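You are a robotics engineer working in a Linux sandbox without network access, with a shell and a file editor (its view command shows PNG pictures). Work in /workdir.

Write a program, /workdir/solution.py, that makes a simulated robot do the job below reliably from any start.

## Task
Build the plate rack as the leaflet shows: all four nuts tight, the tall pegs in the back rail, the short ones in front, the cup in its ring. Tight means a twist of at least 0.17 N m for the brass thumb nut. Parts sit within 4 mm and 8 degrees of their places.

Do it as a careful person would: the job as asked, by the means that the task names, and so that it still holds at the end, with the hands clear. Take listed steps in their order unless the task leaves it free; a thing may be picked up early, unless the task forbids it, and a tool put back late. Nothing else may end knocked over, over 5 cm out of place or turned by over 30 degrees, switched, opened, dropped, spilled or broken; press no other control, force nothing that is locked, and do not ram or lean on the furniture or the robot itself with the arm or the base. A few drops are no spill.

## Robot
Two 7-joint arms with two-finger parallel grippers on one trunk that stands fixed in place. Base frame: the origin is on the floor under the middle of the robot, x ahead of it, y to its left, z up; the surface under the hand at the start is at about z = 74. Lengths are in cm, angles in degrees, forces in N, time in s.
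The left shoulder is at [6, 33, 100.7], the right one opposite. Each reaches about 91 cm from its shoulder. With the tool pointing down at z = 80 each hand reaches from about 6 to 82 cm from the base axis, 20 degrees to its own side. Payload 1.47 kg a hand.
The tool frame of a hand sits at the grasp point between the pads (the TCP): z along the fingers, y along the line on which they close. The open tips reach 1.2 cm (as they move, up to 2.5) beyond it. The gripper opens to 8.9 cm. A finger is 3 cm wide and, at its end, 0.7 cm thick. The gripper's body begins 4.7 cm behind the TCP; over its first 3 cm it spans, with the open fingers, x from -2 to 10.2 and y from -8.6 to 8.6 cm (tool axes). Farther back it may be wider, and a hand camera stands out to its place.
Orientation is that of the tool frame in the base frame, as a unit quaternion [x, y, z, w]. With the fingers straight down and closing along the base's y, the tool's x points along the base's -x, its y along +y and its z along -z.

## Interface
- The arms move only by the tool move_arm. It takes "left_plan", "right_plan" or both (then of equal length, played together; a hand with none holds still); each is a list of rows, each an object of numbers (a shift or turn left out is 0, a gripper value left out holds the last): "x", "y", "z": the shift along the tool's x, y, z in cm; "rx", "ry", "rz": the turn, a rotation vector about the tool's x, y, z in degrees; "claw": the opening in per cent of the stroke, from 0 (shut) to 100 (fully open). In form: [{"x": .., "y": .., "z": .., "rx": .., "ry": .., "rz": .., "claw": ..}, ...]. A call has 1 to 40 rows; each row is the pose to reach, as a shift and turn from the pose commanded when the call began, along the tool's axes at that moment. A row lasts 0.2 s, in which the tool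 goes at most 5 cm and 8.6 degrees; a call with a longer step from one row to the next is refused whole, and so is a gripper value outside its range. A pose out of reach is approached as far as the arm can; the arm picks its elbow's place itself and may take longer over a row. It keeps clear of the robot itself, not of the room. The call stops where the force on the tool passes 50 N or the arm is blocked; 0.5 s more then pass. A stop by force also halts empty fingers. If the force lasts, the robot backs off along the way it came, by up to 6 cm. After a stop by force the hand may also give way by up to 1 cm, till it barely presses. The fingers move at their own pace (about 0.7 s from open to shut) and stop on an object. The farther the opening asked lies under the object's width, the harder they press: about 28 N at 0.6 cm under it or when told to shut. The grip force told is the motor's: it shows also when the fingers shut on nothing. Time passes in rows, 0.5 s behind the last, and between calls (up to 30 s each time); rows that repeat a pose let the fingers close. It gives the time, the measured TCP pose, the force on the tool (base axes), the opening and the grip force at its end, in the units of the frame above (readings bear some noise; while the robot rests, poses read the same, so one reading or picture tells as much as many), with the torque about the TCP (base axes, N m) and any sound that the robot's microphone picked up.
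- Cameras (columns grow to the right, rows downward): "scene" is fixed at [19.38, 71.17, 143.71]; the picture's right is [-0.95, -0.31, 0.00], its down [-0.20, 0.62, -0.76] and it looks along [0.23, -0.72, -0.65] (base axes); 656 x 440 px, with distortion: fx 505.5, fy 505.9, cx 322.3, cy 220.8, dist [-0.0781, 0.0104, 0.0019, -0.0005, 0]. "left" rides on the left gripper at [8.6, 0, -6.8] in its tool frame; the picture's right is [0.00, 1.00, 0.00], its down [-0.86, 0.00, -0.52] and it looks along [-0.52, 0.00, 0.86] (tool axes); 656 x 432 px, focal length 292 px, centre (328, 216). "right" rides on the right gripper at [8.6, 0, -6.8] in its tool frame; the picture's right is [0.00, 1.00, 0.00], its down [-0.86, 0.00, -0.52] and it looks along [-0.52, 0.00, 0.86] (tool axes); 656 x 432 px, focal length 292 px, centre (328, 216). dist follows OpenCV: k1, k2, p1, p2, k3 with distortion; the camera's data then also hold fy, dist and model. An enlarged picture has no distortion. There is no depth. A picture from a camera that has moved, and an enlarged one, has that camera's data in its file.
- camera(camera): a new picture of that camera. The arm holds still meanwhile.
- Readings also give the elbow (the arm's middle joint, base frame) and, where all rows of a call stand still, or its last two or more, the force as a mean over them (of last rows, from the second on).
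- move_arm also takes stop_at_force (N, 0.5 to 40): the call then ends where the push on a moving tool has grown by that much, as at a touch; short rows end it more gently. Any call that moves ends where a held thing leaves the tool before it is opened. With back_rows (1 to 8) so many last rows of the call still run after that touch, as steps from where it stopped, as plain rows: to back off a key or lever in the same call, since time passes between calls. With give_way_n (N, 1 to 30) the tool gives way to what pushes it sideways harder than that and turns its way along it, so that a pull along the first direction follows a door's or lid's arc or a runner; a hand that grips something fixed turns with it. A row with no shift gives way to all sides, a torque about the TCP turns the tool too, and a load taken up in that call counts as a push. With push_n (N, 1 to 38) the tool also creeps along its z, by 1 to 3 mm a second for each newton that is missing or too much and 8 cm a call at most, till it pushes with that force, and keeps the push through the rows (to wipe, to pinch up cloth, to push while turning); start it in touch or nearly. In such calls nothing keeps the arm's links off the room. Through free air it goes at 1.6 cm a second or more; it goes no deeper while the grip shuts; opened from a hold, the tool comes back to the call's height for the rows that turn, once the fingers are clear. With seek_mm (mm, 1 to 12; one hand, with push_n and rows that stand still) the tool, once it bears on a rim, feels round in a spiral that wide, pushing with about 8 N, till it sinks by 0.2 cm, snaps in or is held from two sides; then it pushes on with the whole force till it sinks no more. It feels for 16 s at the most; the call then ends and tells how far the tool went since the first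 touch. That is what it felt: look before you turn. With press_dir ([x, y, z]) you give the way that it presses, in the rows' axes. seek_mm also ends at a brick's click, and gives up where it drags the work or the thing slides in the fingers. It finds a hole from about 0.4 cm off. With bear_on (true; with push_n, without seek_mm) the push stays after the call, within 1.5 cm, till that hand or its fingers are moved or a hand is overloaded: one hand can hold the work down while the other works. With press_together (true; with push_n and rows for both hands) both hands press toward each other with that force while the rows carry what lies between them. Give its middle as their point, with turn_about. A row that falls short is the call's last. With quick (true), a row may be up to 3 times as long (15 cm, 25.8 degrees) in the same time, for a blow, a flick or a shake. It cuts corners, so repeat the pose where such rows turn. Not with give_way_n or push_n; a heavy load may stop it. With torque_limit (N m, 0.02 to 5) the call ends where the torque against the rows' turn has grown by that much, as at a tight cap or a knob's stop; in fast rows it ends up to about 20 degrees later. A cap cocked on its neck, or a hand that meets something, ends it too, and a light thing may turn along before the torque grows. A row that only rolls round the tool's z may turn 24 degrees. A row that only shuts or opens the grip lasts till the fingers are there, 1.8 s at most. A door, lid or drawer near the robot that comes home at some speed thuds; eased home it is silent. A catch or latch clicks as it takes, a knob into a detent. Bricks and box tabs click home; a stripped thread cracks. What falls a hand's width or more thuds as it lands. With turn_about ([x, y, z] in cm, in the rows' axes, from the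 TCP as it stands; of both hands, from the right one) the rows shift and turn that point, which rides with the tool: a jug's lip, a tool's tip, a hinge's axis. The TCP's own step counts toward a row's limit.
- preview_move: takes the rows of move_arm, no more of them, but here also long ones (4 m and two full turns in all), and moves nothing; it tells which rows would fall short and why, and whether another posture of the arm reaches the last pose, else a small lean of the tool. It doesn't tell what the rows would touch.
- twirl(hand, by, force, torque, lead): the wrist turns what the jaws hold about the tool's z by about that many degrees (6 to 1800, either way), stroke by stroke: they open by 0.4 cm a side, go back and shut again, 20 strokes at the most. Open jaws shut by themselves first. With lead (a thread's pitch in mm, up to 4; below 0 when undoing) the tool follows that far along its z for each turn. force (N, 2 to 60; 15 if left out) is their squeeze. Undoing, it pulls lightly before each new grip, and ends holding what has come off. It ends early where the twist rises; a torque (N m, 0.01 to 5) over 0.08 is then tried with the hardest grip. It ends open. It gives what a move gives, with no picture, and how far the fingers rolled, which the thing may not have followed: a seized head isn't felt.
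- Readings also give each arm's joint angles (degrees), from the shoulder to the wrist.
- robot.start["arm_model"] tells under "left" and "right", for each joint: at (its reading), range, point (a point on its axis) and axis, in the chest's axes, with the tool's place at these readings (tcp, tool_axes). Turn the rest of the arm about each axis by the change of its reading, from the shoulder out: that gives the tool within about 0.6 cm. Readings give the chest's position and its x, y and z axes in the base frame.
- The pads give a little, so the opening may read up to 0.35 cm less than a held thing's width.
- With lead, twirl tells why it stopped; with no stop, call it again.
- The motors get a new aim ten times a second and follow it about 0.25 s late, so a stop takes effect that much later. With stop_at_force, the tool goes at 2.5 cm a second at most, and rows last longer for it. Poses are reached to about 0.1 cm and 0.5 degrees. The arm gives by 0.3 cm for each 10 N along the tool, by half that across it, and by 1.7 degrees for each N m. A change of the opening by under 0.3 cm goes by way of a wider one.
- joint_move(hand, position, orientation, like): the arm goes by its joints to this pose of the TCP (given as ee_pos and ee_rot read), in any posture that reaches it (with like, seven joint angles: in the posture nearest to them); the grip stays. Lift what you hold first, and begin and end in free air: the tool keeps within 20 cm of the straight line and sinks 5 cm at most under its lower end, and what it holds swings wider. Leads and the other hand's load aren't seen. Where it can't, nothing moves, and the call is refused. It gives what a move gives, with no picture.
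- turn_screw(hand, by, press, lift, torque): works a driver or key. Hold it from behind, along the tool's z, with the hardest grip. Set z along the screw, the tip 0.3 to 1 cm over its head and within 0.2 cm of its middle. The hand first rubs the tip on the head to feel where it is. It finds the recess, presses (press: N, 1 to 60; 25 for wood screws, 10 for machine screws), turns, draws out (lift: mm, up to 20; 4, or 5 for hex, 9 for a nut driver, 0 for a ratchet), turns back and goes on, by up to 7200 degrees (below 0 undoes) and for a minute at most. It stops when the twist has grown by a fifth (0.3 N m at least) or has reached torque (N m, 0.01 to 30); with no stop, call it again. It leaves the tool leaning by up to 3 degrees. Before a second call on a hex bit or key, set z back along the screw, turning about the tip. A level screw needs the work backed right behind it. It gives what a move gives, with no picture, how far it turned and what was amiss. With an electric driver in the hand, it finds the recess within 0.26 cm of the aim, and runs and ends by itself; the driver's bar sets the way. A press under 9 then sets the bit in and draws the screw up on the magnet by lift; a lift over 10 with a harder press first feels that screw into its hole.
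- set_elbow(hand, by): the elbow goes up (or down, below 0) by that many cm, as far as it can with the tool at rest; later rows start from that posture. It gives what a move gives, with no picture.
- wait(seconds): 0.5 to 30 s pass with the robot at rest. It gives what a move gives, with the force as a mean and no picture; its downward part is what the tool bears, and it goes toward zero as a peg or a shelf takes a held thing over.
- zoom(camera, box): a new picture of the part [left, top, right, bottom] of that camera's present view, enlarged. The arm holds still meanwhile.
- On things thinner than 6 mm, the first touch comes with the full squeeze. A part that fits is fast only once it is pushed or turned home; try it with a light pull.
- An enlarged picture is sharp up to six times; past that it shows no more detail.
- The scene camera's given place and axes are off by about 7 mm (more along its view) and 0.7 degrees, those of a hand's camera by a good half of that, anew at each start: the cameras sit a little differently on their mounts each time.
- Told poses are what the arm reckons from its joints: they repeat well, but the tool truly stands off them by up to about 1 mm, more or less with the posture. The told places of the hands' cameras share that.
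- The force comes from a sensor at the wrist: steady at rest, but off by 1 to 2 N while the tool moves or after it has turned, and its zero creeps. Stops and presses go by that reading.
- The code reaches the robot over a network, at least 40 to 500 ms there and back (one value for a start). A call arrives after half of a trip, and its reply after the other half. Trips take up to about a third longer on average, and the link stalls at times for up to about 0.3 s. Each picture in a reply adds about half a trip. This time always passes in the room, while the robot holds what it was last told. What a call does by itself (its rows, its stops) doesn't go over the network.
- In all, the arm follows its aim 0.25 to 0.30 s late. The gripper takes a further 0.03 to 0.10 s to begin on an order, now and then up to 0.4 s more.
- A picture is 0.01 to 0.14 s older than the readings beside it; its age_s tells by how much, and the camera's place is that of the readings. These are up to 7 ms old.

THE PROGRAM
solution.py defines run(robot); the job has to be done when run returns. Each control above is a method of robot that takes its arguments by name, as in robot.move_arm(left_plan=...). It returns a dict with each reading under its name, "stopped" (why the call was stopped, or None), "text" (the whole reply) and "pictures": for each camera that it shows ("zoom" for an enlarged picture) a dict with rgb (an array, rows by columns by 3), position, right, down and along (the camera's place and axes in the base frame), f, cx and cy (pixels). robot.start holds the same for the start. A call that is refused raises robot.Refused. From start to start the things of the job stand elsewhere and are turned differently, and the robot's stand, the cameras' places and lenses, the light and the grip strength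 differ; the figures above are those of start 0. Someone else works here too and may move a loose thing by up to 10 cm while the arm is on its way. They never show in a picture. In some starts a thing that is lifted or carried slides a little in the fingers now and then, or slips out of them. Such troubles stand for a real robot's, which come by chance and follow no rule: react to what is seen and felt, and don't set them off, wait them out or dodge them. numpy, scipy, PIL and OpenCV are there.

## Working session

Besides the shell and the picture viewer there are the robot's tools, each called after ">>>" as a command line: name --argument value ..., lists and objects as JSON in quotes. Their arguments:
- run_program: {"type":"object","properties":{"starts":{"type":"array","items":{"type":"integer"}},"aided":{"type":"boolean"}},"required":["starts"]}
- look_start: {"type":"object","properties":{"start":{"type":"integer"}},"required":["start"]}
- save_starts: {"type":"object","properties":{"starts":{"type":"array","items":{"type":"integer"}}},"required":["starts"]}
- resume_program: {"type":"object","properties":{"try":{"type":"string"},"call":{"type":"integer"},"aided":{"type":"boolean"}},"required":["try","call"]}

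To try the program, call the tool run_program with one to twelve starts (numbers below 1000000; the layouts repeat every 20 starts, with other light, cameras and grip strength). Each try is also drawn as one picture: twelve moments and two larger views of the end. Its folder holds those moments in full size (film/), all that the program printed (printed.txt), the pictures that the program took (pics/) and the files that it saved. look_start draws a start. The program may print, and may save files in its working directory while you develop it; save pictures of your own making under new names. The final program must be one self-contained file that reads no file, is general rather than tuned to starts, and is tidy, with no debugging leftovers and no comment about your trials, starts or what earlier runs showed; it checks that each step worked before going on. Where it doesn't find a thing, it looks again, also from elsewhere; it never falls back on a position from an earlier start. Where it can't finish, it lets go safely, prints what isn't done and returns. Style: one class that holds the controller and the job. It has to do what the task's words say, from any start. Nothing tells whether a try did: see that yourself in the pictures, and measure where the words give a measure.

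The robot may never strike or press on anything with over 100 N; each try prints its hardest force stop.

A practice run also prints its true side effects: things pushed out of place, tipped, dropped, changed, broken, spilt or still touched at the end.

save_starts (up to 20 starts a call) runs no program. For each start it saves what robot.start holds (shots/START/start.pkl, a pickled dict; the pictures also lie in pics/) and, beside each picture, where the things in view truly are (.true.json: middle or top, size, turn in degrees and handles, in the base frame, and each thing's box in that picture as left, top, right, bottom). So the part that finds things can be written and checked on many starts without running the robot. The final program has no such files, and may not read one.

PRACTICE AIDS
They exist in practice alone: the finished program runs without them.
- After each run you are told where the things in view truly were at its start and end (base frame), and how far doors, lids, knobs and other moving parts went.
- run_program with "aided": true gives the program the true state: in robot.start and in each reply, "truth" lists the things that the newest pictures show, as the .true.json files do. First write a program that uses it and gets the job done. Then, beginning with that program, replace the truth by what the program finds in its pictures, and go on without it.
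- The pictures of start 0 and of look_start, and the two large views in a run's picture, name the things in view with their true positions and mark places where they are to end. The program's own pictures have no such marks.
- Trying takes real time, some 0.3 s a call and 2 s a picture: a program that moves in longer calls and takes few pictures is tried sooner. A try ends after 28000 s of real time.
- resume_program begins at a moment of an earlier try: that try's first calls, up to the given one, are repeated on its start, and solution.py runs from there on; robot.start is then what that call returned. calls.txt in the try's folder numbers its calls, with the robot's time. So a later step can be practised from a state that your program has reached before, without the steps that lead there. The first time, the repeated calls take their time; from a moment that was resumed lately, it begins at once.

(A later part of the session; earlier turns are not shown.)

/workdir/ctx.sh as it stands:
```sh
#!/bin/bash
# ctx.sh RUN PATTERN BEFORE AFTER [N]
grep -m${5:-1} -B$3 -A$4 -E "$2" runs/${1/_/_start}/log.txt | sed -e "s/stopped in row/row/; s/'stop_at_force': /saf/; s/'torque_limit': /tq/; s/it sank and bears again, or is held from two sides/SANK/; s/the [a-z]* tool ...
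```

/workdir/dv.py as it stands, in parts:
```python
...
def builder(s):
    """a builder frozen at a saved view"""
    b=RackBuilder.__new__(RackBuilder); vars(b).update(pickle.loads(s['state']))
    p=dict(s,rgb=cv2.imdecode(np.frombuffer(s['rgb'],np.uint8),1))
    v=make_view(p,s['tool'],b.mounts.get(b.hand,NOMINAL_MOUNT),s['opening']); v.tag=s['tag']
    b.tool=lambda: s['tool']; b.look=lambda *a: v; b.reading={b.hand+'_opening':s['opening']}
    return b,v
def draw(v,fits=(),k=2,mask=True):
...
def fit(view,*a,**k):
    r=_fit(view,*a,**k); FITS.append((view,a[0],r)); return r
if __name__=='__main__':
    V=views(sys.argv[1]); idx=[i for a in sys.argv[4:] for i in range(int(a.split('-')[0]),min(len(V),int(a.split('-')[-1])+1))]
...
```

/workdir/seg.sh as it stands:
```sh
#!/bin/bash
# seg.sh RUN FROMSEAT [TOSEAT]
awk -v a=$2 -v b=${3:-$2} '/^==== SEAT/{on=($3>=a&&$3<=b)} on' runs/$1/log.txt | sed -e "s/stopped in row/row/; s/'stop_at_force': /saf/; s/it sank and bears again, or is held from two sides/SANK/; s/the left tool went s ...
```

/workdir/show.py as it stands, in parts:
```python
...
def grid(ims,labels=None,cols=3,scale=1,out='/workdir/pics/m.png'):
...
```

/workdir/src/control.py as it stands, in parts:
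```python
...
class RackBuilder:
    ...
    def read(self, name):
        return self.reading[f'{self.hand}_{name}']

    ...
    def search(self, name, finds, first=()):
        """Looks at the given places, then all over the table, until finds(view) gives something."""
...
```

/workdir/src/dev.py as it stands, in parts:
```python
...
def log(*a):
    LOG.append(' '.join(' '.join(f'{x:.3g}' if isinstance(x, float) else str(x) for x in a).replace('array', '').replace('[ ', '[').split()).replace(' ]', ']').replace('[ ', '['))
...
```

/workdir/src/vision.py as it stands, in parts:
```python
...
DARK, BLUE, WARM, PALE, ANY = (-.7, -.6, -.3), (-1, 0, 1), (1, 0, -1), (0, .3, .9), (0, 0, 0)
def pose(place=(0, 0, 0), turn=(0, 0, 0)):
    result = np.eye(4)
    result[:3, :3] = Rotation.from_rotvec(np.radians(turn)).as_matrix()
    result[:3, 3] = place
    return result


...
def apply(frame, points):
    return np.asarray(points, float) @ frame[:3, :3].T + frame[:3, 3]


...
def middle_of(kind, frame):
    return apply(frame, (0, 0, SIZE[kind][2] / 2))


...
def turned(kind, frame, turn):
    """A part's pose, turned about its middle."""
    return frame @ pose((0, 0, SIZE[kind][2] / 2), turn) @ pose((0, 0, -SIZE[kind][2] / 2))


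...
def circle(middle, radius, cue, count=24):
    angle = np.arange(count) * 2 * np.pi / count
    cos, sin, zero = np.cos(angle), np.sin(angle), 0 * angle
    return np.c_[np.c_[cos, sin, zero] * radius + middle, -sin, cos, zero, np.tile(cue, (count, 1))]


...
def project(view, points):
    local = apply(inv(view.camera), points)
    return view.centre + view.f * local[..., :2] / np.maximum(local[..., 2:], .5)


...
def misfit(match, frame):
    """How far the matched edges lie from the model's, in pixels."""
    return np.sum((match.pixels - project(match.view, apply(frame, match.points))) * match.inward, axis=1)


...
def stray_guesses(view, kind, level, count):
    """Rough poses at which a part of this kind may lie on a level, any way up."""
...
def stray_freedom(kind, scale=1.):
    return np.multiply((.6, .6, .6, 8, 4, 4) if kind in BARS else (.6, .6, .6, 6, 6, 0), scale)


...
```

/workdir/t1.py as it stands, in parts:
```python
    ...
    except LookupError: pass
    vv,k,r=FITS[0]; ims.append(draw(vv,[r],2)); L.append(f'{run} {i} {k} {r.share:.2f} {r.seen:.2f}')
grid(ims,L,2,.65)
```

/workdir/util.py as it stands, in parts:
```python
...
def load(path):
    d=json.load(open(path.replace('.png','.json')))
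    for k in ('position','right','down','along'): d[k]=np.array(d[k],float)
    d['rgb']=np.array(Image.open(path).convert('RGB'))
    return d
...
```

```bash
cd /workdir; for r in 41 43 54; do echo == $r; grep -B3 'did not get to' runs/015_start$r/log.txt | grep ' mv ' | cut -c1-110 | awk '{k=$6" "$7" "$8; if(!(k in s)){s[k]=1; print}}' | head -14; done
```

```text
== 41
#182 t414.8 l mv 9 [7.14 21.46 87.23] [37.9 39.8 0.] o8.88/0 J 63 60 88 121 ez 117
#183 t416.2 l mv 6 [7.13 21.43 87.23] [38.3 40.3 -0.] o8.88/0 J 62 61 88 122 ez 117
#199 t457.5 l mv 7 [26.41 -24.39 90.33] [-15.6 26.6 0.2] o8.88/0 J 43 40 55 94 ez 125
#227 t537.9 l mv 23 [2.51 17.36 85.88] [-29.4 40.9 0.2] o8.88/0 J 142 14 75 132 ez 123
#228 t539.4 l mv 8 [0.94 18.69 85.63] [-28. 41.6 -0.2] o8.88/0 J 144 18 75 136 ez 125
#252 t605.0 l mv 12 [19.09 34.86 89.64] [-92.1 25.6 -0.1] o8.88/0 J 26 -61 108 -67 ez 92
#253 t606.4 l mv 6 [19.12 34.89 89.65] [-91.9 25.4 -0.] o8.88/0 J 26 -60 108 -66 ez 93
#549 t1288.2 l mv 14 [18.99 35.09 86.19] [-93.9 42.8 -0.2] o8.88/0 J -24 -31 78 -142 ez 126
#550 t1289.6 l mv 5 [18.87 35.18 86.16] [-94. 42.6 -0.1] o8.88/0 J -24 -31 78 -142 ez 126
#591 t1407.1 l mv 8 [17.56 -18.45 89.96] [-61.1 15.1 -0.2] o8.88/0 J -42 119 34 9 ez 129
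#649 t1572.3 l mv 11 [18.41 29.64 84.14] [-124.9 42.5 0.1] o8.88/0 J -20 -4 77 -159 ez 129
#650 t1573.7 l mv 5 [18.37 29.61 84.15] [-125. 42.5 0.2] o8.88/0 J -20 -4 77 -159 ez 129
#662 t1604.4 l mv 15 [17.91 27.68 88.83] [-130.9 30.1 -0.1] o8.88/0 J -14 3 88 -149 ez 122
#663 t1605.8 l mv 14 [17.93 27.67 88.85] [-131. 30.1 -0.1] o8.88/0 J -14 3 88 -149 ez 122
== 43
#634 t1400.9 l mv 6 [14.76 -13.06 91.72] [6.4 15.2 -0.1] o8.84/0 J -40 124 55 98 ez 129
#664 t1480.0 l mv 8 [20.66 -18.02 88.91] [11. 15. 0.1] o8.84/0 J -77 154 53 95 ez 127
#680 t1521.1 l mv 6 [16.54 -15.6 93.46] [7.1 15.1 -0.1] o8.84/0 J -62 145 58 96 ez 129
#696 t1564.1 l mv 6 [16.59 -15.69 93.42] [7.4 15.1 0.1] o8.84/0 J -59 141 58 95 ez 129
#784 t1814.3 l mv 17 [11.87 21.12 90.78] [38.4 29. 0.3] o8.88/0 J 64 35 87 112 ez 115
#785 t1815.7 l mv 16 [11.86 21.1 90.79] [38.3 29.1 0.3] o8.88/0 J 64 35 87 112 ez 115
#817 t1905.9 l mv 19 [9.87 21.16 88.17] [35.8 28.9 0.1] o8.88/0 J 87 22 84 132 ez 120
#818 t1907.2 l mv 18 [9.85 21.14 88.17] [35.8 29. 0.1] o8.88/0 J 87 22 84 132 ez 120
#940 t2261.9 l mv 26 [10.45 46.83 89.49] [-19.1 28.2 -0.] o8.88/0 J -85 -26 82 -114 ez 117
#941 t2263.2 l mv 24 [10.44 46.85 89.51] [-19.1 28.3 -0.1] o8.88/0 J -85 -26 81 -114 ez 117
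#942 t2264.5 l mv 17 [11.47 46.25 90.92] [-19.1 28. -0.1] o8.88/0 J -84 -23 85 -110 ez 115
#943 t2265.8 l mv 17 [11.47 46.24 90.92] [-19.1 28. -0.] o8.88/0 J -84 -23 85 -110 ez 115
== 54
#158 t320.7 l mv 12 [17.29 38.62 86.96] [-83.2 43. -0.] o8.88/0 J -19 -54 81 -128 ez 122
#159 t321.8 l mv 5 [17.3 38.67 86.95] [-83.3 42.9 0.1] o8.88/0 J -18 -54 81 -128 ez 122
#166 t339.8 l mv 12 [17.13 38.68 87.07] [-88.2 42.4 -0.1] o8.88/0 J -17 -52 82 -131 ez 122
#167 t340.9 l mv 5 [17.15 38.68 87.06] [-88.1 42.3 0.] o8.88/0 J -17 -52 82 -131 ez 123
#174 t359.1 l mv 11 [17.97 37.73 86.93] [-82.4 42.1 -0.1] o8.88/0 J -19 -52 80 -124 ez 121
#175 t360.2 l mv 5 [17.98 37.78 86.93] [-82.4 41.9 0.1] o8.88/0 J -19 -52 80 -124 ez 121
#182 t378.0 l mv 13 [14.04 42.15 87.18] [-66.4 41.4 0.1] o8.88/0 J -34 -58 84 -124 ez 119
#183 t379.1 l mv 6 [13.99 42.24 87.18] [-66.4 41.5 -0.] o8.88/0 J -34 -58 84 -124 ez 119
#286 t635.6 l mv 16 [20.26 32.8 89.49] [88.7 26.1 0.1] o8.88/0 J -13 45 -55 -59 ez 129
#287 t636.7 l mv 8 [20.35 32.81 89.5] [88.8 25.9 -0.] o8.88/0 J -13 45 -55 -59 ez 129
#320 t706.7 l mv 13 [19.49 37.42 88.82] [112.5 15.2 0.] o8.88/0 J 70 -44 -67 -12 ez 126
#321 t707.8 l mv 9 [19.67 36.8 88.96] [110.4 12.6 -0.1] o8.88/0 J 70 -42 -67 -14 ez 126
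#354 t782.0 l mv 20 [21.08 33.58 87.81] [87.5 23.1 -0.1] o8.88/0 J 71 -29 -58 -26 ez 130
#355 t783.3 l mv 11 [20.74 30. 88.07] [75.2 24.6 0.2] o8.88/0 J 82 -25 -59 -26 ez 130
```

```bash
cd /workdir; grep -n -i -B1 -A3 preview runs/002_start2/printed.txt | cut -c1-500 | head -30; grep -n preview runs/002_start2/solution.py; python3 -c "
import pickle,numpy as np
s=pickle.load(open('shots/0/start.pkl','rb'))
print(s['arm_model'])
"
```

```text
20:    r = robot.preview_move(left_plan=[{'x':-30,'y':-40,'z':20}])
{'left': {'at': [39.98, -10.0, -12.69, 121.5, -2.36, 68.27, -151.62], 'range': [[-175.0, 175.0], [-116.0, 118.0], [-175.0, 175.0], [-3.0, 181.0], [-175.0, 175.0], [-95.0, 178.0], [-175.0, 175.0]], 'point': [[6.0, 33.0, 0.0], [6.0, 33.0, 0.0], [2.1, 36.27, 28.86], [6.71, 33.91, 29.74], [37.38, 17.72, 24.26], [37.38, 17.72, 24.26], [44.07, 14.11, 14.56]], 'axis': [[0.0, 0.0, -1.0], [0.6425, 0.7663, 0.0], [0.133, -0.1115, -0.9848], [0.461, 0.8866, -0.0381], [-0.8176, 0.4411, 0.3701], [0.4748, 0.8801, 0.0001], [-0.0002, 0.0001, 1.0]], 'slides': [False, False, False, False, False, False, False], 'tcp': [44.08, 14.11, -0.42], 'tool_axes': [[-1.0, -0.0006, -0.0002], [-0.0006, 1.0, -0.0001], [0.0002, -0.0001, -1.0]]}, 'right': {'at': [88.86, -34.61, -63.27, 119.16, -30.98, 79.76, -143.58], 'range': [[-175.0, 175.0], [-116.0, 118.0], [-175.0, 175.0], [-3.0, 181.0], [-175.0, 175.0], [-95.0, 178.0], [-175.0, 175.0]], 'point': [[6.0, -33.0, 0.0], [6.0, -33.0, 0.0], [5.67, -49.64, 24.12], [10.4, -47.79, 25.46], [40.84, -30.29, 25.89], [40.84, -30.29, 25.89], [46.94, -25.77, 16.19]], 'axis': [[0.0, 0.0, 1.0], [-0.9998, 0.0199, 0.0], [-0.0113, -0.5679, 0.8231], [-0.435, 0.7439, 0.5073], [0.7917, 0.5844, -0.178], [-0.5937, 0.8047, 0.0008], [-0.0006, 0.0005, -1.0]], 'slides': [False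, False, False, False, False, False, False], 'tcp': [46.94, -25.76, 1.21], 'tool_axes': [[-1.0, 0.0, 0.0006], [0.0, 1.0, 0.0005], [-0.0006, 0.0005, -1.0]]}}
```

```bash
cd /workdir; W=150 ./ctx.sh 015_59 'turned upright' 22 45 2 | tail -75 | grep -v '^bring' | cut -c1-150
```

```text
#140 t326.7 l mv 28 {saf4} [32.19 13.43 78.81] [-90.2 0.1 0.1] F [0.2 -0.3 -0.4] M [0.04 0.01 0.] o0.0/20 J 17 21 28 -57 ez 130 row 26: FORCE LINE
#141 t334.7 l mv 36 {'push_n': 5} [35.68 13.43 76.41] [-90.2 0. 0.2] F [-4.2 0.1 6.7] M [0.06 0.09 0.] o0.0/21 J 14 18 24 -54 ez 130
#142 t337.1 l mv 8 [35.69 13.5 81.26] [-90.2 0.1 0.1] o0.0/21 J 15 19 33 -59 ez 130
TROUBLE the rail had to be turned upright first
#143 t339.6 l mv 8 [31.42 17.46 95.61] [-98. 15.1 -0.3] o8.87/0 J 19 2 62 -85 ez 127
#144 V50 vfa 1
board [0.03 -0.16 -0. 0. 0. 0.06] 1 0.129
strays 1 [([31.39, 11.72, 78.28, 0.01, 1. , 0.81]), ([22.34, 15.32, 79.89, -0.27, 1. , 0.77]), ([31.37, 14.98, 78.34, -0.01, 0.85, 0.95]), ([22.32, 23
#145 t345.7 l mv 7 [39.88 16.05 97.41] [-92.3 15. -0.1] o8.87/0 J 17 2 59 -82 ez 130
#146 V51 vfa 1.3
#147 t348.8 l mv 9 [23.26 15.92 97.4] [-91.2 15. 0.1] o8.87/0 J 22 9 72 -70 ez 120
#148 V52 vfa 1.3
strays 2 [([31.49, 13.61, 74.88, -1. , 0.93, 1.]), ([49.54, 8.24, 80.57, 0.09, 0.8 , 0.54]), ([32.84, 10.69, 79.95, -0.07, 0.69, 0.78])]
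plan rail left 0.0018 [31.49 13.61 76.73 -89.64 0.] [30.86 13.48 76.85 -90. 0.03] 0
#149 t359.6 l mv 9 [31.49 13.6 83.23] [-89.5 -0.1 -0.1] o3.33/0 J 14 25 38 -60 ez 130
#150 V53 sight 1
sight rail [0.03 0. 0.02 0.04 0.35 0.03] 1 0.795
#151 t361.8 l mv 5 [31.5 13.62 78.9] [-89.5 -0.1 -0.1] o3.33/0 J 12 27 28 -57 ez 130
#152 t364.2 l mv 8 {saf7} [31.47 13.65 76.74] [-89.5 0. 0.] F [-0.1 -0.3 0.] M [0.04 -0.01 0.] o3.33/0 J 10 27 22 -54 ez 130
#153 t365.7 l mv 2 [31.47 13.64 76.75] [-89.5 -0.1 -0.1] o2.39/28 J 10 27 22 -54 ez 130
#154 t367.1 l mv 3 [30.85 13.5 78.44] [-89.8 0.3 -0.3] o2.39/28 J 12 27 26 -58 ez 130
#155 t371.5 l mv 32 {saf4} [30.9 13.49 76.77] [-90. 0.4 0.1] F [0.3 0.2 0.6] M [0.05 -0.01 -0.03] o2.39/28 J 11 28 22 -55 ez 130 row 18: FORCE LINE
#156 t372.9 l mv 2 [30.9 13.49 76.77] [-90. 0.4 0.1] o3.25/0 J 11 28 22 -55 ez 130
#157 t375.4 l mv 8 [30.82 13.5 81.75] [-90. 0.3 0.] o3.25/0 J 14 26 35 -61 ez 130
#158 t377.4 l mv 6 [32.32 13.49 81.02] [-90. 0.2 0.1] o3.25/0 J 13 25 32 -60 ez 130
#159 t379.0 l mv 2 [32.32 13.49 81.02] [-90. 0.4 0.1] o0.0/22 J 13 25 32 -60 ez 130
#160 t385.0 l mv 28 {saf4} [32.37 13.47 78.42] [-90. 0.2 0.1] F [0.4 -0.1 0.7] M [0.04 0.06 0.] o0.0/22 J 12 26 26 -58 ez 130 row 26: FORCE LINE
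#161 t393.2 l mv 37 {'push_n': 5} [35.93 13.46 76.41] [-89.8 0.2 0.] F [-1.5 -0.3 4.] M [0.09 0.16 0.03] o0.0/22 J 9 23 23 -54 ez 129
#162 t395.7 l mv 8 [35.9 13.46 81.31] [-89.8 0.2 -0.1] o0.0/23 J 10 24 33 -60 ez 130
TROUBLE the rail had to be turned upright first
#163 t398.1 l mv 8 [31.5 17.47 95.68] [-98.3 14.8 0.1] o8.87/0 J 15 6 63 -88 ez 127
#164 V54 vfa 1
board [0.02 0. -0. 0. 0. -0.06] 1 0.129
strays 1 [([30.73, 13.52, 74.78, -1. , 1. , 0.84]), ([22.39, 17.5 , 79.94, -0.28, 0.94, 0.9]), ([20.83, 22.94, 75.47, -0.97, 0.87, 0.88]), ([30.73, 11
#165 t404.4 l mv 7 [39.02 17.81 93.96] [-90.4 15.2 0.] o8.87/0 J 12 5 54 -85 ez 130
#166 V55 vfa 1.3
#167 t407.4 l mv 9 [23.92 17.52 93.93] [-109.9 15. -0.2] o8.87/0 J 20 6 70 -94 ez 122
#168 V56 vfa 1.2
strays 2 [([30.86, 13.44, 75.01, -1. , 0.7 , 0.83]), ([30.98, 10.73, 76.44, -0.23, 0.66, 0.74]), ([31.84, 7.89, 77.89, -1. , 0.64, 0.65])]
#169 t417.3 l mv 8 [32.28 21.48 99.12] [-111.7 15. 0.] o8.87/0 J 16 -3 74 -102 ez 127
#170 V57 vfa 1.4
#171 t420.4 l mv 9 [16.39 21.03 99.19] [-122.5 15. 0.1] o8.87/0 J 22 2 94 -100 ez 115
#172 V58 vfa 1.3
strays 2 [([30.77, 13.53, 74.85, -1. , 0.98, 0.82]), ([21.73, 20.58, 79.24, -0.97, 0.64, 0.91])]
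plan rail left 0.00182 [30.77 13.53 76.7 -89.69 0.] [30.86 13.48 76.85 -90. 0.01] 0
#173 t431.8 l mv 11 [30.77 13.59 83.25] [-89.8 0. -0.2] o3.25/0 J 4 36 39 -65 ez 130
#174 V59 sight 1
sight rail [0.02 -0.03 0.02 -0.26 0.24 0.03] 1 0.75
#175 t434.0 l mv 5 [30.7 13.53 78.82] [-89.8 0. -0.2] o3.25/0 J 1 40 28 -61 ez 130
#176 t436.4 l mv 8 {saf7} [30.68 13.56 76.71] [-89.8 0. -0.2] F [-0.5 0.2 -0.2] M [-0.02 -0.09 0.] o3.25/0 J -2 41 22 -56 ez 130
#177 t438.1 l mv 2 [30.68 13.56 76.72] [-89.8 -0.1 -0.1] o2.39/28 J -2 41 22 -56 ez 130
#178 t439.5 l mv 3 [30.9 13.49 78.39] [-89.8 0. -0.2] o2.39/28 J 0 40 27 -60 ez 130
#179 t443.9 l mv 32 {saf4} [30.86 13.48 76.73] [-89.8 -0.2 -0.] F [-0.2 -0.5 0.5] M [-0.11 0.07 -0.04] o2.39/28 J -2 41 22 -56 ez 130 row 18: FORCE LI
#180 t445.3 l mv 2 [30.87 13.48 76.73] [-89.8 -0.2 -0.] o3.25/0 J -2 41 22 -56 ez 130
#181 t447.8 l mv 8 [30.87 13.41 81.72] [-89.8 -0.1 -0.1] o3.25/0 J 4 37 35 -64 ez 130
#182 t449.2 l mv 3 [32.32 13.54 80.98] [-89.8 -0.2 -0.] o3.25/0 J 1 38 33 -63 ez 130
#183 t450.8 l mv 2 [32.31 13.55 80.98] [-90.3 -0.2 0.] o0.0/23 J 1 38 33 -63 ez 130
#184 t456.9 l mv 28 {saf4} [32.35 13.51 78.43] [-90.3 -0.2 0.] F [-0.1 0.3 1.] M [-0.05 0.04 0.] o0.0/22 J -1 39 27 -59 ez 130 row 26: FORCE LINE
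#185 t464.9 l mv 36 {'push_n': 5} [35.85 13.51 76.43] [-90.3 0. 0.2] F [-3.4 1.1 5.1] M [-0.04 0.02 -0.02] o0.0/22 J -4 36 24 -52 ez 130
#186 t467.3 l mv 8 [35.88 13.5 81.33] [-90.3 -0.1 -0.1] o0.0/22 J -3 37 34 -62 ez 130
TROUBLE the rail had to be turned upright first
#187 t469.8 l mv 8 [31.43 17.51 95.65] [-97.8 15.2 -0.1] o8.87/0 J 5 14 66 -93 ez 127
#188 V60 vfa 1
board [-0.02 -0.04 -0. 0. 0. 0.01] 1 0.129
strays 1 [([30.4 , 13.46, 74.81, -1. , 1. , 0.84]), ([22.33, 17.51, 79.9 , -0.28, 0.94, 0.9]), ([52.75, 15.26, 78.05, -0.74, 0.98, 0.62]), ([22.3 , 23
#189 t475.8 l mv 7 [38.77 17.75 93.98] [-90.5 15. -0.1] o8.87/0 J 1 15 56 -89 ez 130
#190 V61 vfa 1.3
#191 t479.1 l mv 10 [24.84 16.73 93.97] [-130.3 15. 0.1] o8.87/0 J 14 12 73 -116 ez 125
#192 V62 vfa 1.3
strays 2 [([30.44, 13.51, 74.89, -1. , 0.97, 0.83])]
plan rail left 0.00488 [30.44 13.51 76.74 -90.09 0.] [30.86 13.48 76.85 -90. 0.08] 0
#193 t490.0 l mv 10 [30.47 13.52 83.22] [-90.2 0.1 0.1] o3.25/0 J -1 42 40 -68 ez 129
#194 V63 sight 1
sight rail [0.01 0.01 0.06 -0.01 0.11 -0.01] 1 0.795
#195 t492.2 l mv 5 [30.47 13.44 78.84] [-90.2 0.1 0.1] o3.25/0 J -5 47 28 -64 ez 130
```

```bash
cd /workdir; W=150 ./ctx.sh 015_59 'turned upright' 22 0 1 | cut -c1-150; python3 dv.py 015_start59 3 .55 47-49 51-53
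```

```text
#124 t283.7 l mv 10 [54.93 15.91 97.41] [-66. 30. 0.] o8.87/0 J 7 5 44 -78 ez 130
#125 t284.8 l set_elbow {'by': 25} [54.93 15.91 97.42] [-66. 30. 0.] o8.87/0 J 7 5 44 -78 ez 130
#126 V47 vfa 1.1
#127 t287.9 l mv 9 [41.1 11.93 99.16] [-74.7 14.9 -0.1] o8.87/0 J 11 14 56 -61 ez 130
#128 V48 vfa 1.4
strays 2 [([45. , 6.62, 77.65, -0.03, 0.94, 0.8]), ([44.06, 10.06, 75.58, -0.02, 0.69, 0.62])]
plan rail left 0.0572 [45. 6.62 79.5 -86.59 0.] [30.86 13.32 76.84 -90. -5.11] 0
#129 t299.4 l mv 9 [45. 6.59 86.03] [-86.5 0.1 -0.1] o3.25/0 J 14 21 46 -49 ez 129
#130 V49 sight 1.1
sight rail [0.01 0.04 0.01 0.03 -0.3 0.05] 1 0.81
#131 t301.6 l mv 5 [44.98 6.67 82.91] [-86.5 0.1 -0.1] o3.25/0 J 14 20 41 -48 ez 128
#132 t304.6 l mv 11 {saf7} [44.99 6.56 79.46] [-86.5 0.1 -0.1] F [0.1 0.3 0.1] M [-0.04 0.01 0.] o3.25/0 J 15 19 36 -46 ez 127
#133 t306.3 l mv 2 [44.99 6.57 79.47] [-86.5 0.2 0.] o1.99/28 J 15 19 36 -46 ez 127
#134 t309.7 l mv 13 [30.84 13.22 78.32] [-90.1 -5.2 0.] o1.99/28 J 15 26 31 -46 ez 130
#135 t313.0 l mv 32 {saf4} [30.88 13.24 77.33] [-90. -5.5 -0.] F [-0.4 0.4 -0.5] M [-0.05 -0.07 -0.01] o1.99/28 J 15 26 29 -44 ez 130 row 13: FORCE LI
#136 t314.4 l mv 2 [30.87 13.25 77.31] [-90.1 -5.5 0.] o3.33/0 J 15 26 29 -44 ez 130
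#137 t316.9 l mv 8 [30.88 13.22 82.37] [-90.1 -5.2 0.] o3.33/0 J 17 24 40 -51 ez 130
#138 t319.1 l mv 6 [32.11 13.47 81.38] [-90.2 0.1 0.1] o3.33/0 J 18 20 34 -59 ez 130
#139 t320.7 l mv 2 [32.11 13.46 81.38] [-90.2 0.1 0.1] o0.0/21 J 18 20 34 -59 ez 130
#140 t326.7 l mv 28 {saf4} [32.19 13.43 78.81] [-90.2 0.1 0.1] F [0.2 -0.3 -0.4] M [0.04 0.01 0.] o0.0/20 J 17 21 28 -57 ez 130 row 26: FORCE LINE
#141 t334.7 l mv 36 {'push_n': 5} [35.68 13.43 76.41] [-90.2 0. 0.2] F [-4.2 0.1 6.7] M [0.06 0.09 0.] o0.0/21 J 14 18 24 -54 ez 130
#142 t337.1 l mv 8 [35.69 13.5 81.26] [-90.2 0.1 0.1] o0.0/21 J 15 19 33 -59 ez 130
TROUBLE the rail had to be turned upright first
```

View /workdir/pics/m.png

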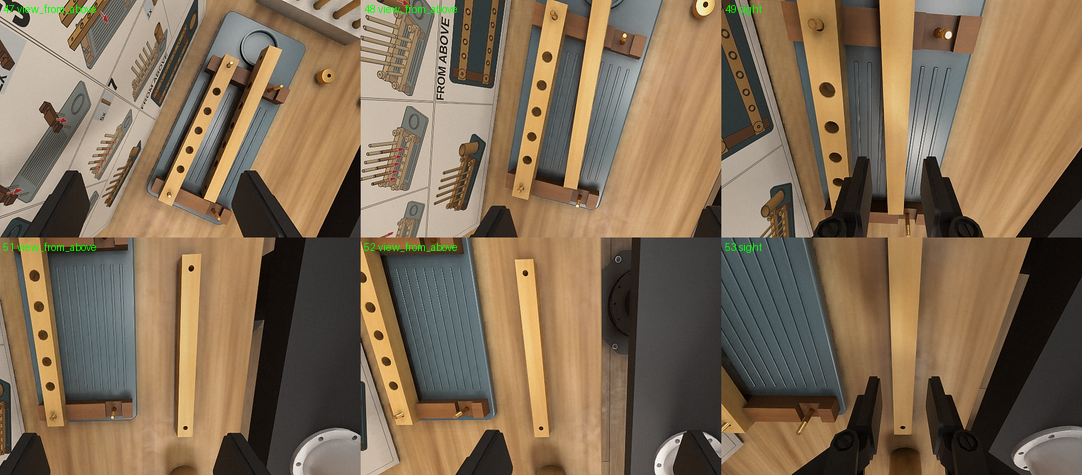

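```bash
cd /workdir; for r in 41 51 54; do echo == $r; W=200 ./ctx.sh 015_$r 'DROP nut' 0 5 1 | cut -c1-200; done; for r in 43 58; do echo == $r; grep -B2 'slipped out' runs/015_start$r/log.txt | grep -v DROP | grep 'row [0-9]' | cut -c1-200; done
```

```text
== 41
DROP nut 5 19
#169 t379.5 l mv 19 [38.82 11.51 84.35] [-41.9 -0.1 -0.1] o0.0/23 J 14 20 40 -10 ez 130 the held thing left the tool MEAS
TROUBLE the nut slipped out of the fingers
#170 t382.9 l mv 8 [35.49 13.7 95.73] [-33.4 15. 0.1] o8.88/0 J 17 16 46 -11 ez 127
#171 V41 vfa 1
frame [-0.05 -0.04 0.06 0. 0. 0.14] 1 0.767
== 51
DROP nut 9 18
#158 t311.4 l mv 18 [51.92 19.82 84.47] [-73. -0. -0.] o0.0/20 J 54 -39 45 -66 ez 128 the held thing left the tool MEAS
TROUBLE the nut slipped out of the fingers
#159 t314.3 l mv 8 [50.87 23.79 95.74] [-75.9 15. -0.] o8.88/0 J 49 -42 54 -75 ez 130
#160 V54 vfa 1
frame [0.03 -0.01 0.01 0. 0. 0.15] 1 0.752
== 54
DROP nut 3 8
#151 t303.5 l mv 8 [41.8 40.15 82.64] [-88.9 -0.1 0.1] o0.0/22 THUD J 11 -22 36 -97 ez 130 the held thing left the tool MEAS {'heard': 'thud, thud'}
TROUBLE the nut slipped out of the fingers
#152 t305.8 l mv 8 [40.27 43.94 95.7] [-68.9 14.9 -0.2] o8.88/0 J 5 -28 61 -93 ez 130
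#153 V58 vfa 1
frame [0.05 -0.02 0. 0. 0. -0.01] 1 0.417
== 43
#236 t508.4 l mv 19 [35.48 2.79 84.34] [-44.8 0. 0.1] o0.0/22 J 24 22 41 2 ez 130 stopped in row 11: the held thing left the tool MEAS
== 58
#125 t281.2 l mv 18 [50.07 20.8 84.46] [-23.2 7.8 -0.1] o0.0/23 J 43 -28 32 -12 ez 130 stopped in row 8: the held thing left the tool MEAS
#278 t592.9 l mv 19 [52.67 7.89 84.59] [-20. 0. 0.] o0.0/23 J 43 -16 48 3 ez 126 stopped in row 9: the held thing left the tool MEAS
```

```bash
cd /workdir; cat > mv.py <<'E'
"""mv.py cols scale run:idx,idx ... : plain views"""
from dv import *
ims=[];L=[]
for a in sys.argv[3:]:
    run,idx=a.split(':')
    for i in map(int,idx.split(',')):
        s=pickle.load(open(f"/workdir/runs/{run.replace('_','_start')}/views{i//20*20:03}.pkl",'rb'))[i%20]
        ims.append(builder(s)[1].rgb); L.append(f"{run} {i}")
grid(ims,L,int(sys.argv[1]),float(sys.argv[2]))
E
python3 mv.py 3 .75 015_41:41 015_51:54,55 015_54:58,59,60; W=220 ./ctx.sh 015_41 'DROP nut' 0 14 1 | grep strays;  W=220 ./ctx.sh 015_51 'DROP nut' 0 18 1 | grep -E 'strays|sight'
```

```text
strays 1 [([40.38, 17.68, 77.98, -0.01, 0.76, 1.]), ([42.89, 17.43, 79.2 , -1. , 0.62, 1.]), ([14.08, 25.17, 79.09, 1. , 0.64, 0.83]), ([10.65, 27.12, 75.94, 1. , 0.62, 0.83])]
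strays 2 []
strays 1 [([46.03, 6.75, 75.69, -1. , 0.85, 1.]), ([48.36, 25.75, 79.48, 0.01, 0.67, 1.])]
strays 2 [([45.79, 6.42, 74.51, 1. , 0.79, 1.])]
#166 V57 sight 3.5
sight nut [-0. 0.01 -0. 0. -0. 0.] 0.643 1
```

View /workdir/pics/m.png

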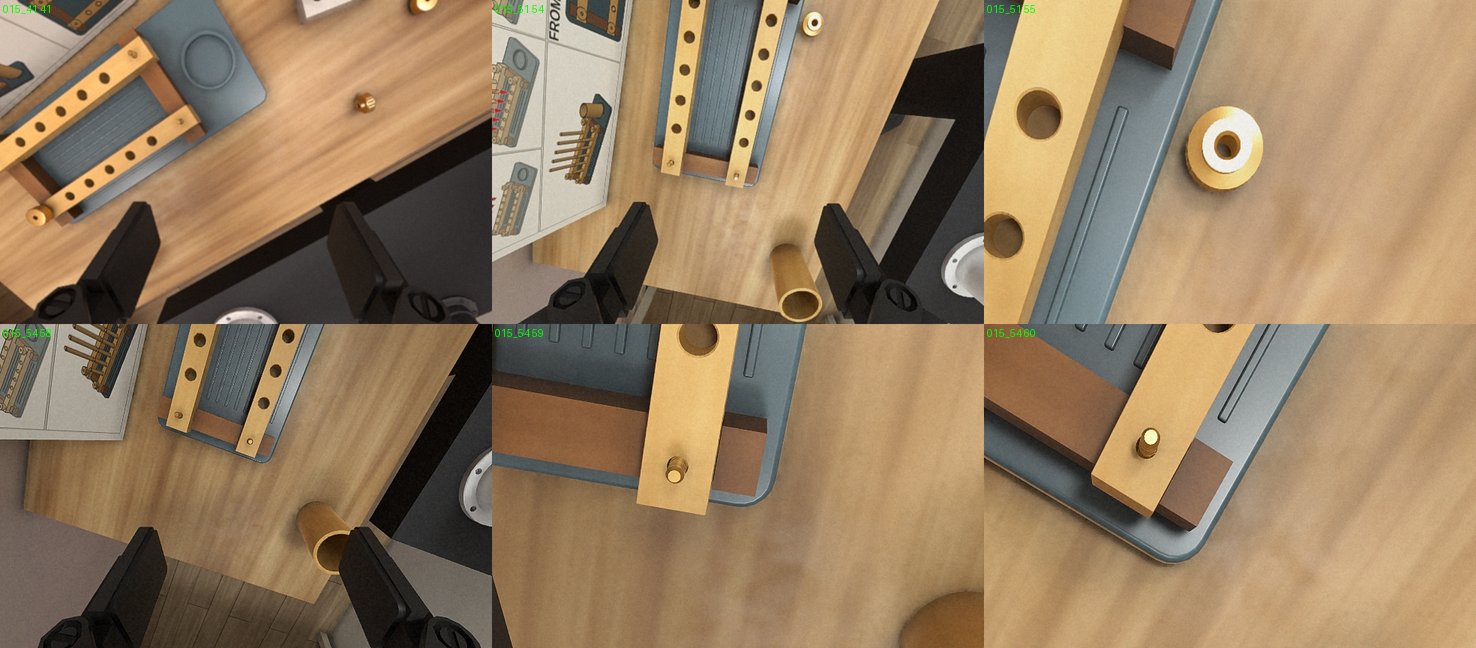

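```bash
cd /workdir; cat drops.py; grep -c DROP runs/014*/log.txt runs/015*/log.txt | tr '\n' ' '; cat > t6.py <<'E'
from dv import *
def load(run,i): return builder(pickle.load(open(f"/workdir/runs/{run.replace('_','_start')}/views{i//20*20:03}.pkl",'rb'))[i%20])
def back(v,px,z):
    d=v.camera[:3,:3]@np.r_[(np.array(px)-v.centre)/v.f,1]; return v.camera[:3,3]+d*(z-v.camera[2,3])/d[2]
if __name__=='__main__':
    b,v=load('015_41',41); p=back(v,(365/.75,102/.75),75.2); print(p, v.camera[:3,3])
    for g in stray_guesses(v,'nut',74,30):
        if norm(middle_of('nut',g)[:2]-p[:2])<1.5:
            r=fit(v,'nut',g,stray_freedom('nut'),(.7,.35,.15),outline); print(middle_of('nut',g),g[:3,2],middle_of('nut',r.pose),r.share)
E
python3 t6.py
```

```text
"""drops.py cols scale which run ... : the view(s) after each drop"""
from dv import *
import re
ims=[];L=[]
for run in sys.argv[4:]:
    run=run.replace('_','_start'); V=views(run); t=open(f'runs/{run}/log.txt').read().split('\n')
    for i,l in enumerate(t):
        if 'slipped out' in l:
            idx=[int(re.search(r' V(\d+)',m).group(1)) for m in t[i:i+14] if re.search(r' V\d+ view_from',m)]
            k=int(sys.argv[3])
            if len(idx)>k: ims.append(builder(V[idx[k]])[1].rgb); L.append(f'{run[-2:]}:{idx[k]} {l[12:22]}')
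grid(ims,L,int(sys.argv[1]),float(sys.argv[2]))
runs/014_start41/log.txt:5 runs/014_start42/log.txt:1 runs/014_start44/log.txt:4 runs/014_start46/log.txt:3 runs/014_start47/log.txt:3 runs/014_start51/log.txt:1 runs/014_start54/log.txt:3 runs/014_start55/log.txt:0 runs/014_start56/log.txt:3 runs/014_start57/log.txt:10 runs/015_start41/log.txt:5 runs/015_start43/log.txt:7 runs/015_start44/log.txt:4 runs/015_start46/log.txt:1 runs/015_start51/log.txt:5 runs/015_start54/log.txt:3 runs/015_start58/log.txt:4 runs/015_start59/log.txt:2 [32.13 -2.56 75.2 ] [ 40.65  10.08 104.54]
[31.33 -2.03 74.73] [0. 0. 1.] [31.23 -1.95 74.79] 0.18518518518518517
[32.23 -1.4  74.73] [0. 0. 1.] [32.24 -1.45 74.74] 0.37037037037037035
[32.68 -2.21 74.73] [0. 0. 1.] [32.29 -2.25 74.88] 0.24074074074074073
[31.33 -2.03 74.73] [ 0.  0. -1.] [31.41 -2.04 74.72] 0.10975609756097561
[32.23 -1.4  74.73] [ 0.  0. -1.] [32.14 -1.5  74.8 ] 0.2441860465116279
[32.68 -2.21 74.73] [ 0.  0. -1.] [32.67 -1.98 74.69] 0.38372093023255816
[32.6  -1.63 75.2 ] [-0.64 -0.77  0.  ] [32.65 -1.89 75.33] 0.3620689655172414
[32.6  -1.63 75.2 ] [ 0.64  0.77 -0.  ] [32.48 -1.66 75.21] 0.4
```

```bash
cd /workdir; cat > t7.py <<'E'
from t6 import *
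b,v1=load('015_51',55); b,v2=load('015_51',56); b,v3=load('015_51',57)
ims=[]
for kind in ['a']:
    g=turned('nut',pose((45.79,6.42,74)),(0,180,0))
    for name,model in (('hole',lambda k,e:[circle((0,0,0),.33,ANY)]),('collar',lambda k,e:[circle((0,0,0),.72,ANY,40)]),('knurl',lambda k,e:[circle((0,0,.5),1.2,ANY,40)]),('out',outline)):
        r=fit(v1,'nut',g,(.6,.6,.6,0,0,0),(.4,.2,.1),model,[v2,v3]); print(name,r.pose[:3,3],r.share)
    for v in (v1,v2,v3):
        q=fit(v,'nut',r.pose,(.001,0,0,0,0,0),(.1,),outline); im=draw(v,[q],3,False); c=(project(v,r.pose[:3,3])*3).astype(int); ims.append(im[max(0,c[1]-240):c[1]+240,max(0,c[0]-240):c[0]+240])
grid(ims,['','',''],3,1)
E
python3 t7.py; W=140 ./seg.sh 015_start51 4 | grep -A22 -m1 'plan nut.* 3[0-9]\.[0-9]* \[' | cut -c1-140 | head -5;  W=140 ./seg.sh 015_start51 7 | head -24
```

```text
hole [45.9   6.42 75.47] 0.8472222222222222
collar [45.88  6.45 75.08] 0.6166666666666667
knurl [45.84  6.42 75.56] 0.9916666666666667
out [45.87  6.42 75.53] 0.8414634146341463
==== SEAT 7 call 416
plan nut left 35.6 [45.49 6.51 77.3 -15.02 -24.] [39.07 0.29 76.33 -90. 68.] 0
#417 t792.6 l mv 11 [45.51 6.48 83.79] [-14.8 -24. -0.1] o3.31/0 J 41 -12 76 10
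#418 V88 sight 3.2
sight nut [-0.1 0. 0.1 0.25 -0.12 0.] 0.667 0.622
#419 t794.6 l mv 6 [45.61 6.49 79.08] [-14.8 -24. -0.1] o3.31/0 J 42 -13 71 8
#420 t796.6 l mv 7 {saf7} [45.63 6.49 77.17] [-14.8 -24. -0.1] F [-0.1 0.1 0.1] M [-0.03 -0.04 0.] o3.29/0 J 41 -12 69 7
#421 t797.9 l mv 2 [45.63 6.49 77.18] [-14.8 -24. -0.1] o2.55/28 J 41 -12 69 7
#422 t803.4 l mv 24 [39.09 0.29 77.84] [-89.9 67.9 -0.2] o2.55/28 J 29 -7 66 -164
#423 t804.3 l set_elbow {'by': 25} [39.1 0.29 77.83] [-89.9 67.9 -0.2] o2.55/28 J 29 -7 66 -164
#424 t808.2 l mv 32 {saf4} [39.16 0.25 76.36] [-89.9 67.9 -0.2] F [0.2 0.5 0.5] M [0.01 0.04 -0.02] o2.55/28 J 29 -7 66 -166 row 17: FORCE L
#425 t809.5 l mv 2 [39.16 0.25 76.36] [-89.9 67.9 -0.2] o3.24/0 J 29 -7 66 -166
#426 t811.7 l mv 8 [39.13 0.28 81.33] [-89.9 67.9 -0.2] o3.24/0 J 29 -7 64 -159
TROUBLE the nut had to be turned upright first
#427 t814.8 l mv 12 [38.9 2.82 95.71] [-85.7 15. -0.1] o8.88/0 J 30 8 48 -58
#428 V89 view_from_above 1
frame [-0.11 -0.08 0. 0. 0. 0.31] 0.988 0.396
strays 1 [([40.13, -5.43, 75.02, 1. , 1. , 1.]), ([47.99, 3.69, 78.02, -0.01, 0.69, 0.83]), ([23.6 , -14.16, 77.95, 0.02, 0.65, 0.77])]
#429 t820.0 l mv 8 [40.34 -6.53 86.34] [-92.3 15.4 0.1] o8.88/0 J 34 12 34 -58
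#430 V90 view_from_above 3.3
#431 t822.5 l mv 8 [39.59 5.4 86.35] [-83.8 15.3 0.2] o8.88/0 J 27 9 32 -66
#432 V91 view_from_above 2.9
strays 2 [([40.11, -5.49, 74.48, 1. , 0.81, 1.])]
plan nut left 2.3 [40.11 -5.49 76.6 -0. 0.] [59.46 4.63 81.25 -86.97 0.17] 0
```

View /workdir/pics/m.png

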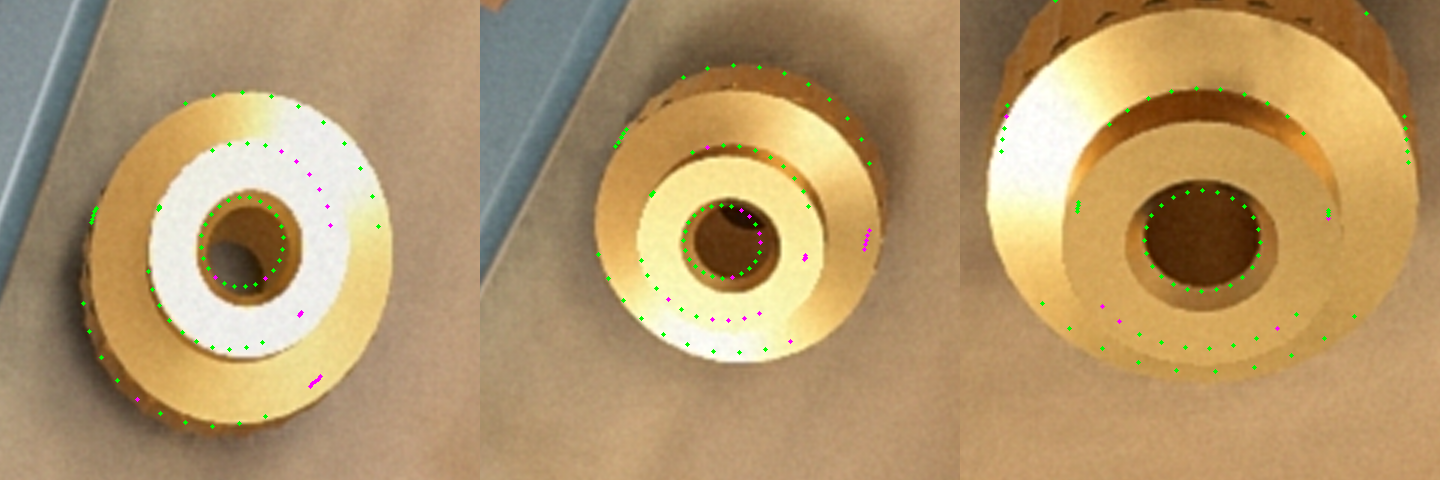

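```bash
cd /workdir; cat > t7.py <<'E'
from t6 import *
b,v1=load('015_51',55); b,v2=load('015_51',56); b,v3=load('015_51',57)
g=turned('nut',pose((45.87,6.42,74)),(0,180,0))
for z,rs in ((0,(.38,.41,.44)),(0,(.78,.81,.84)),(.5,(1.14,1.17,1.2))):
    for rad in rs:
        r=fit(v1,'nut',g,(.6,.6,.6,0,0,0),(.15,.08,.05),lambda k,e:[circle((0,0,z),rad,ANY,40)],[v2,v3]); print(rad,apply(r.pose,(0,0,z)),round(r.share,2),np.median(misfit(r.match,r.pose)/r.match.scale).round(3))
E
python3 t7.py; W=230 ./ctx.sh 015_46 'DROP' 0 11 1 | grep -E ' V|strays|left the';  W=230 ./seg.sh 015_start41 17 | grep -A11 DROP | grep -E ' V|strays|left the';  W=230 ./seg.sh 015_start41 18 | grep -A11 DROP | grep -E ' V|strays|left the'; W=230 ./seg.sh 015_start43 12 | head -14 | grep -E ' V|strays|plan|sight'
```

```text
0.38 [45.84  6.44 75.34] 0.98 0.004
0.41 [45.81  6.42 75.5 ] 1.0 0.029
0.44 [45.79  6.44 75.46] 1.0 -0.0
0.78 [45.8   6.44 75.46] 0.88 0.014
0.81 [45.79  6.44 75.46] 0.87 -0.013
0.84 [45.8   6.39 75.43] 0.82 -0.029
1.14 [45.92  6.4  74.97] 0.42 -0.001
1.17 [45.89  6.41 74.97] 0.5 -0.002
1.2 [45.85  6.42 74.95] 0.62 0.008
#53 t102.7 l mv 7 [51.61 21.79 82.68] [-0.7 0.2 -0.2] o0.0/22 J 55 -42 42 2 ez 128 the held thing left the tool MEAS
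#55 V22 vfa 1
strays 1 [([31.25, 21.28, 76.47, -0.75, 0.68, 1.]), ([51.69, 17.32, 76.4 , 0.99, 0.64, 1.])]
#57 V23 vfa 2.4
#59 V24 vfa 1.8
strays 2 []
#1128 t2872.4 l mv 22 [59.65 -5.83 89.41] [-74.1 8. 0.1] o0.0/22 J 28 8 58 -39 the held thing left the tool MEAS
#1130 V370 view_from_above 1
strays 1 []
#1132 V371 view_from_above 1
strays 1 [([44.44, 17.3 , 79.05, 0.4 , 0.61, 0.89])]
#1578 t4321.3 l mv 20 [36.83 18.53 89.63] [-70.4 -0.3 -0.1] o0.0/0 J 71 -44 55 -27 the held thing left the tool MEAS
#1580 V570 view_from_above 1
strays 1 [([43.53, 19.35, 81.21, -0.02, 0.6 , 0.86]), ([51.35, 20.49, 78.09, 0.02, 0.63, 0.49])]
#1582 V571 view_from_above 2.3
#1584 V572 view_from_above 2.1
strays 2 []
plan tall peg left 118 [41.63 -3.48 77.76 -17.12 48.] [27.1 -11.83 84.23 -120. -40.7] 0
#606 V130 sight 1.7
sight tall peg [-0. -0.01 -0.06 0.02 0.02 -0.] 0.184 0.514
#608 V131 view_from_above 1
strays 1 [([48.24, -4.02, 79.77, 1. , 0.68, 1.]), ([51.23, -6.88, 79.3 , 0.16, 0.61, 0.84]), ([58.51, 5.45, 74.7 , 0. , 0.68, 0.5])]
#610 V132 view_from_above 2.7
#612 V133 view_from_above 2.5
```

```bash
cd /workdir; python3 mv.py 3 .75 015_46:22,23 015_41:370,570 015_43:130,131
```

```text
(no output)
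```

View /workdir/pics/m.png

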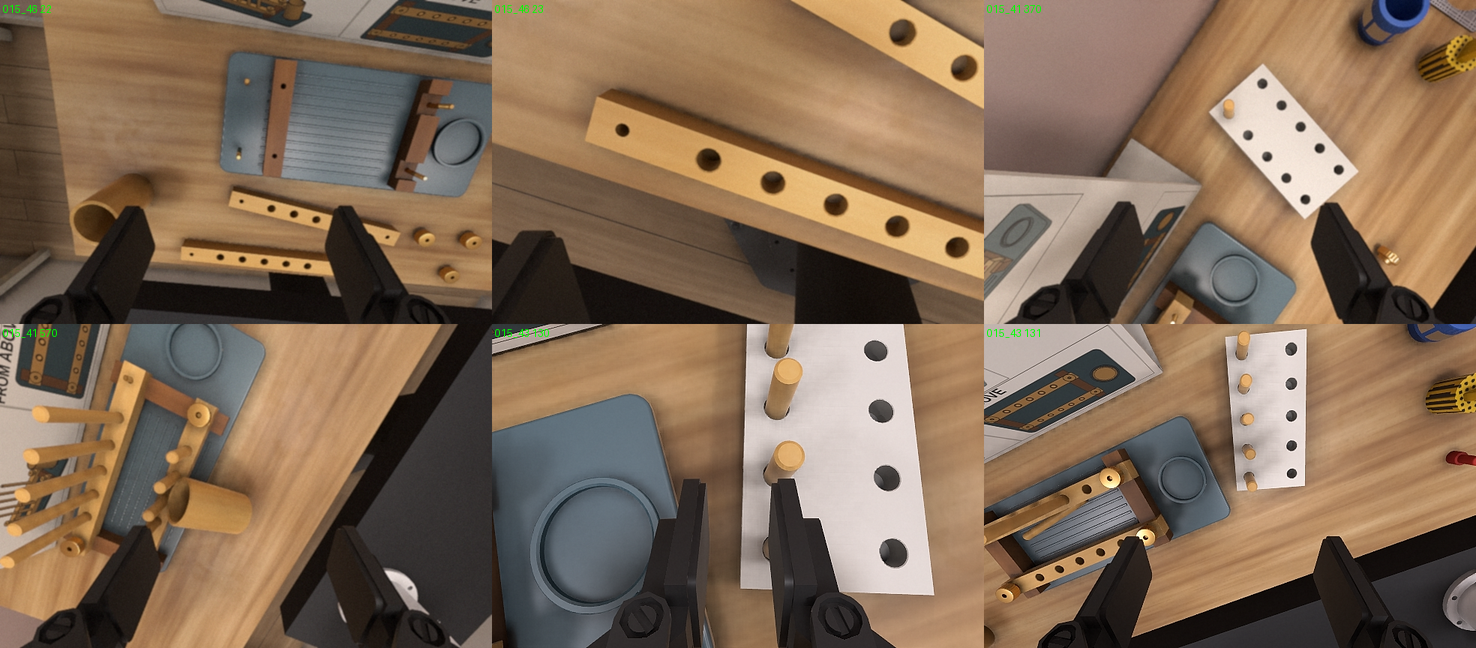

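```bash
cd /workdir; cat > st.py <<'E'
import glob,re,collections,sys
n=collections.Counter();ev=[]
for f in sorted(glob.glob('runs/*/log.txt')):
    if f[5:8]<(sys.argv[1:]+['000'])[0]: continue
    t=open(f).read().split('\n')
    for i,l in enumerate(t):
        m=re.match(r'grip (.*) change \[([^\]]*)\] (\S+)',l)
        if m:
            n[m[1]]+=1; x=[float(a) for a in m[2].split()]
            if (abs(x[2])>.18 or abs(x[4])>3) and float(m[3])>.7 and not any('strays 2' in k for k in t[max(0,i-16):i]): ev.append((f[5:-8],m[1],x[0],x[2],x[4]))
        if 'left the tool' in l and 'stopped in row' in l: ev.append((f[5:-8],'OUT',l.split()[1],re.search(r'row \d+',l)[0],t[i+1][8:22]))
print(n)
for e in ev: print(*e)
E
python3 st.py
```

```text
Counter({'tall peg': 162, 'nut': 151, 'bearer': 115, 'rail': 78, 'short peg': 68, 'cup': 10})
011_start21 short peg -1.15 -0.17 5.7
011_start24 tall peg -0.19 -1.18 4.67
011_start26 tall peg 0.13 -0.81 3.55
011_start26 tall peg -0.57 -0.65 4.11
012_start42 OUT t172.8 row 9 the nut slippe
012_start45 nut 0.85 1.02 19.0
012_start48 nut 0.13 0.36 2.02
012_start49 bearer 0.01 -0.25 -0.3
012_start49 OUT t345.1 row 14 the nut slippe
012_start52 nut 0.08 0.3 2.76
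013_start42 rail -0.01 -0.23 -3.42
013_start42 OUT t187.9 row 5 the rail slipp
013_start47 OUT t175.0 row 6 the rail slipp
014_start55 OUT t76.4 row 12 the bearer sli
015_start41 short peg -1.14 0.27 7.26
015_start43 nut 0.25 -0.48 1.85
015_start43 OUT t508.4 row 11 the nut slippe
015_start51 nut -0.15 0.3 13.57
015_start51 nut 0.78 1.12 14.34
015_start58 OUT t281.2 row 8 the nut slippe
015_start58 OUT t592.9 row 9 the nut slippe
```

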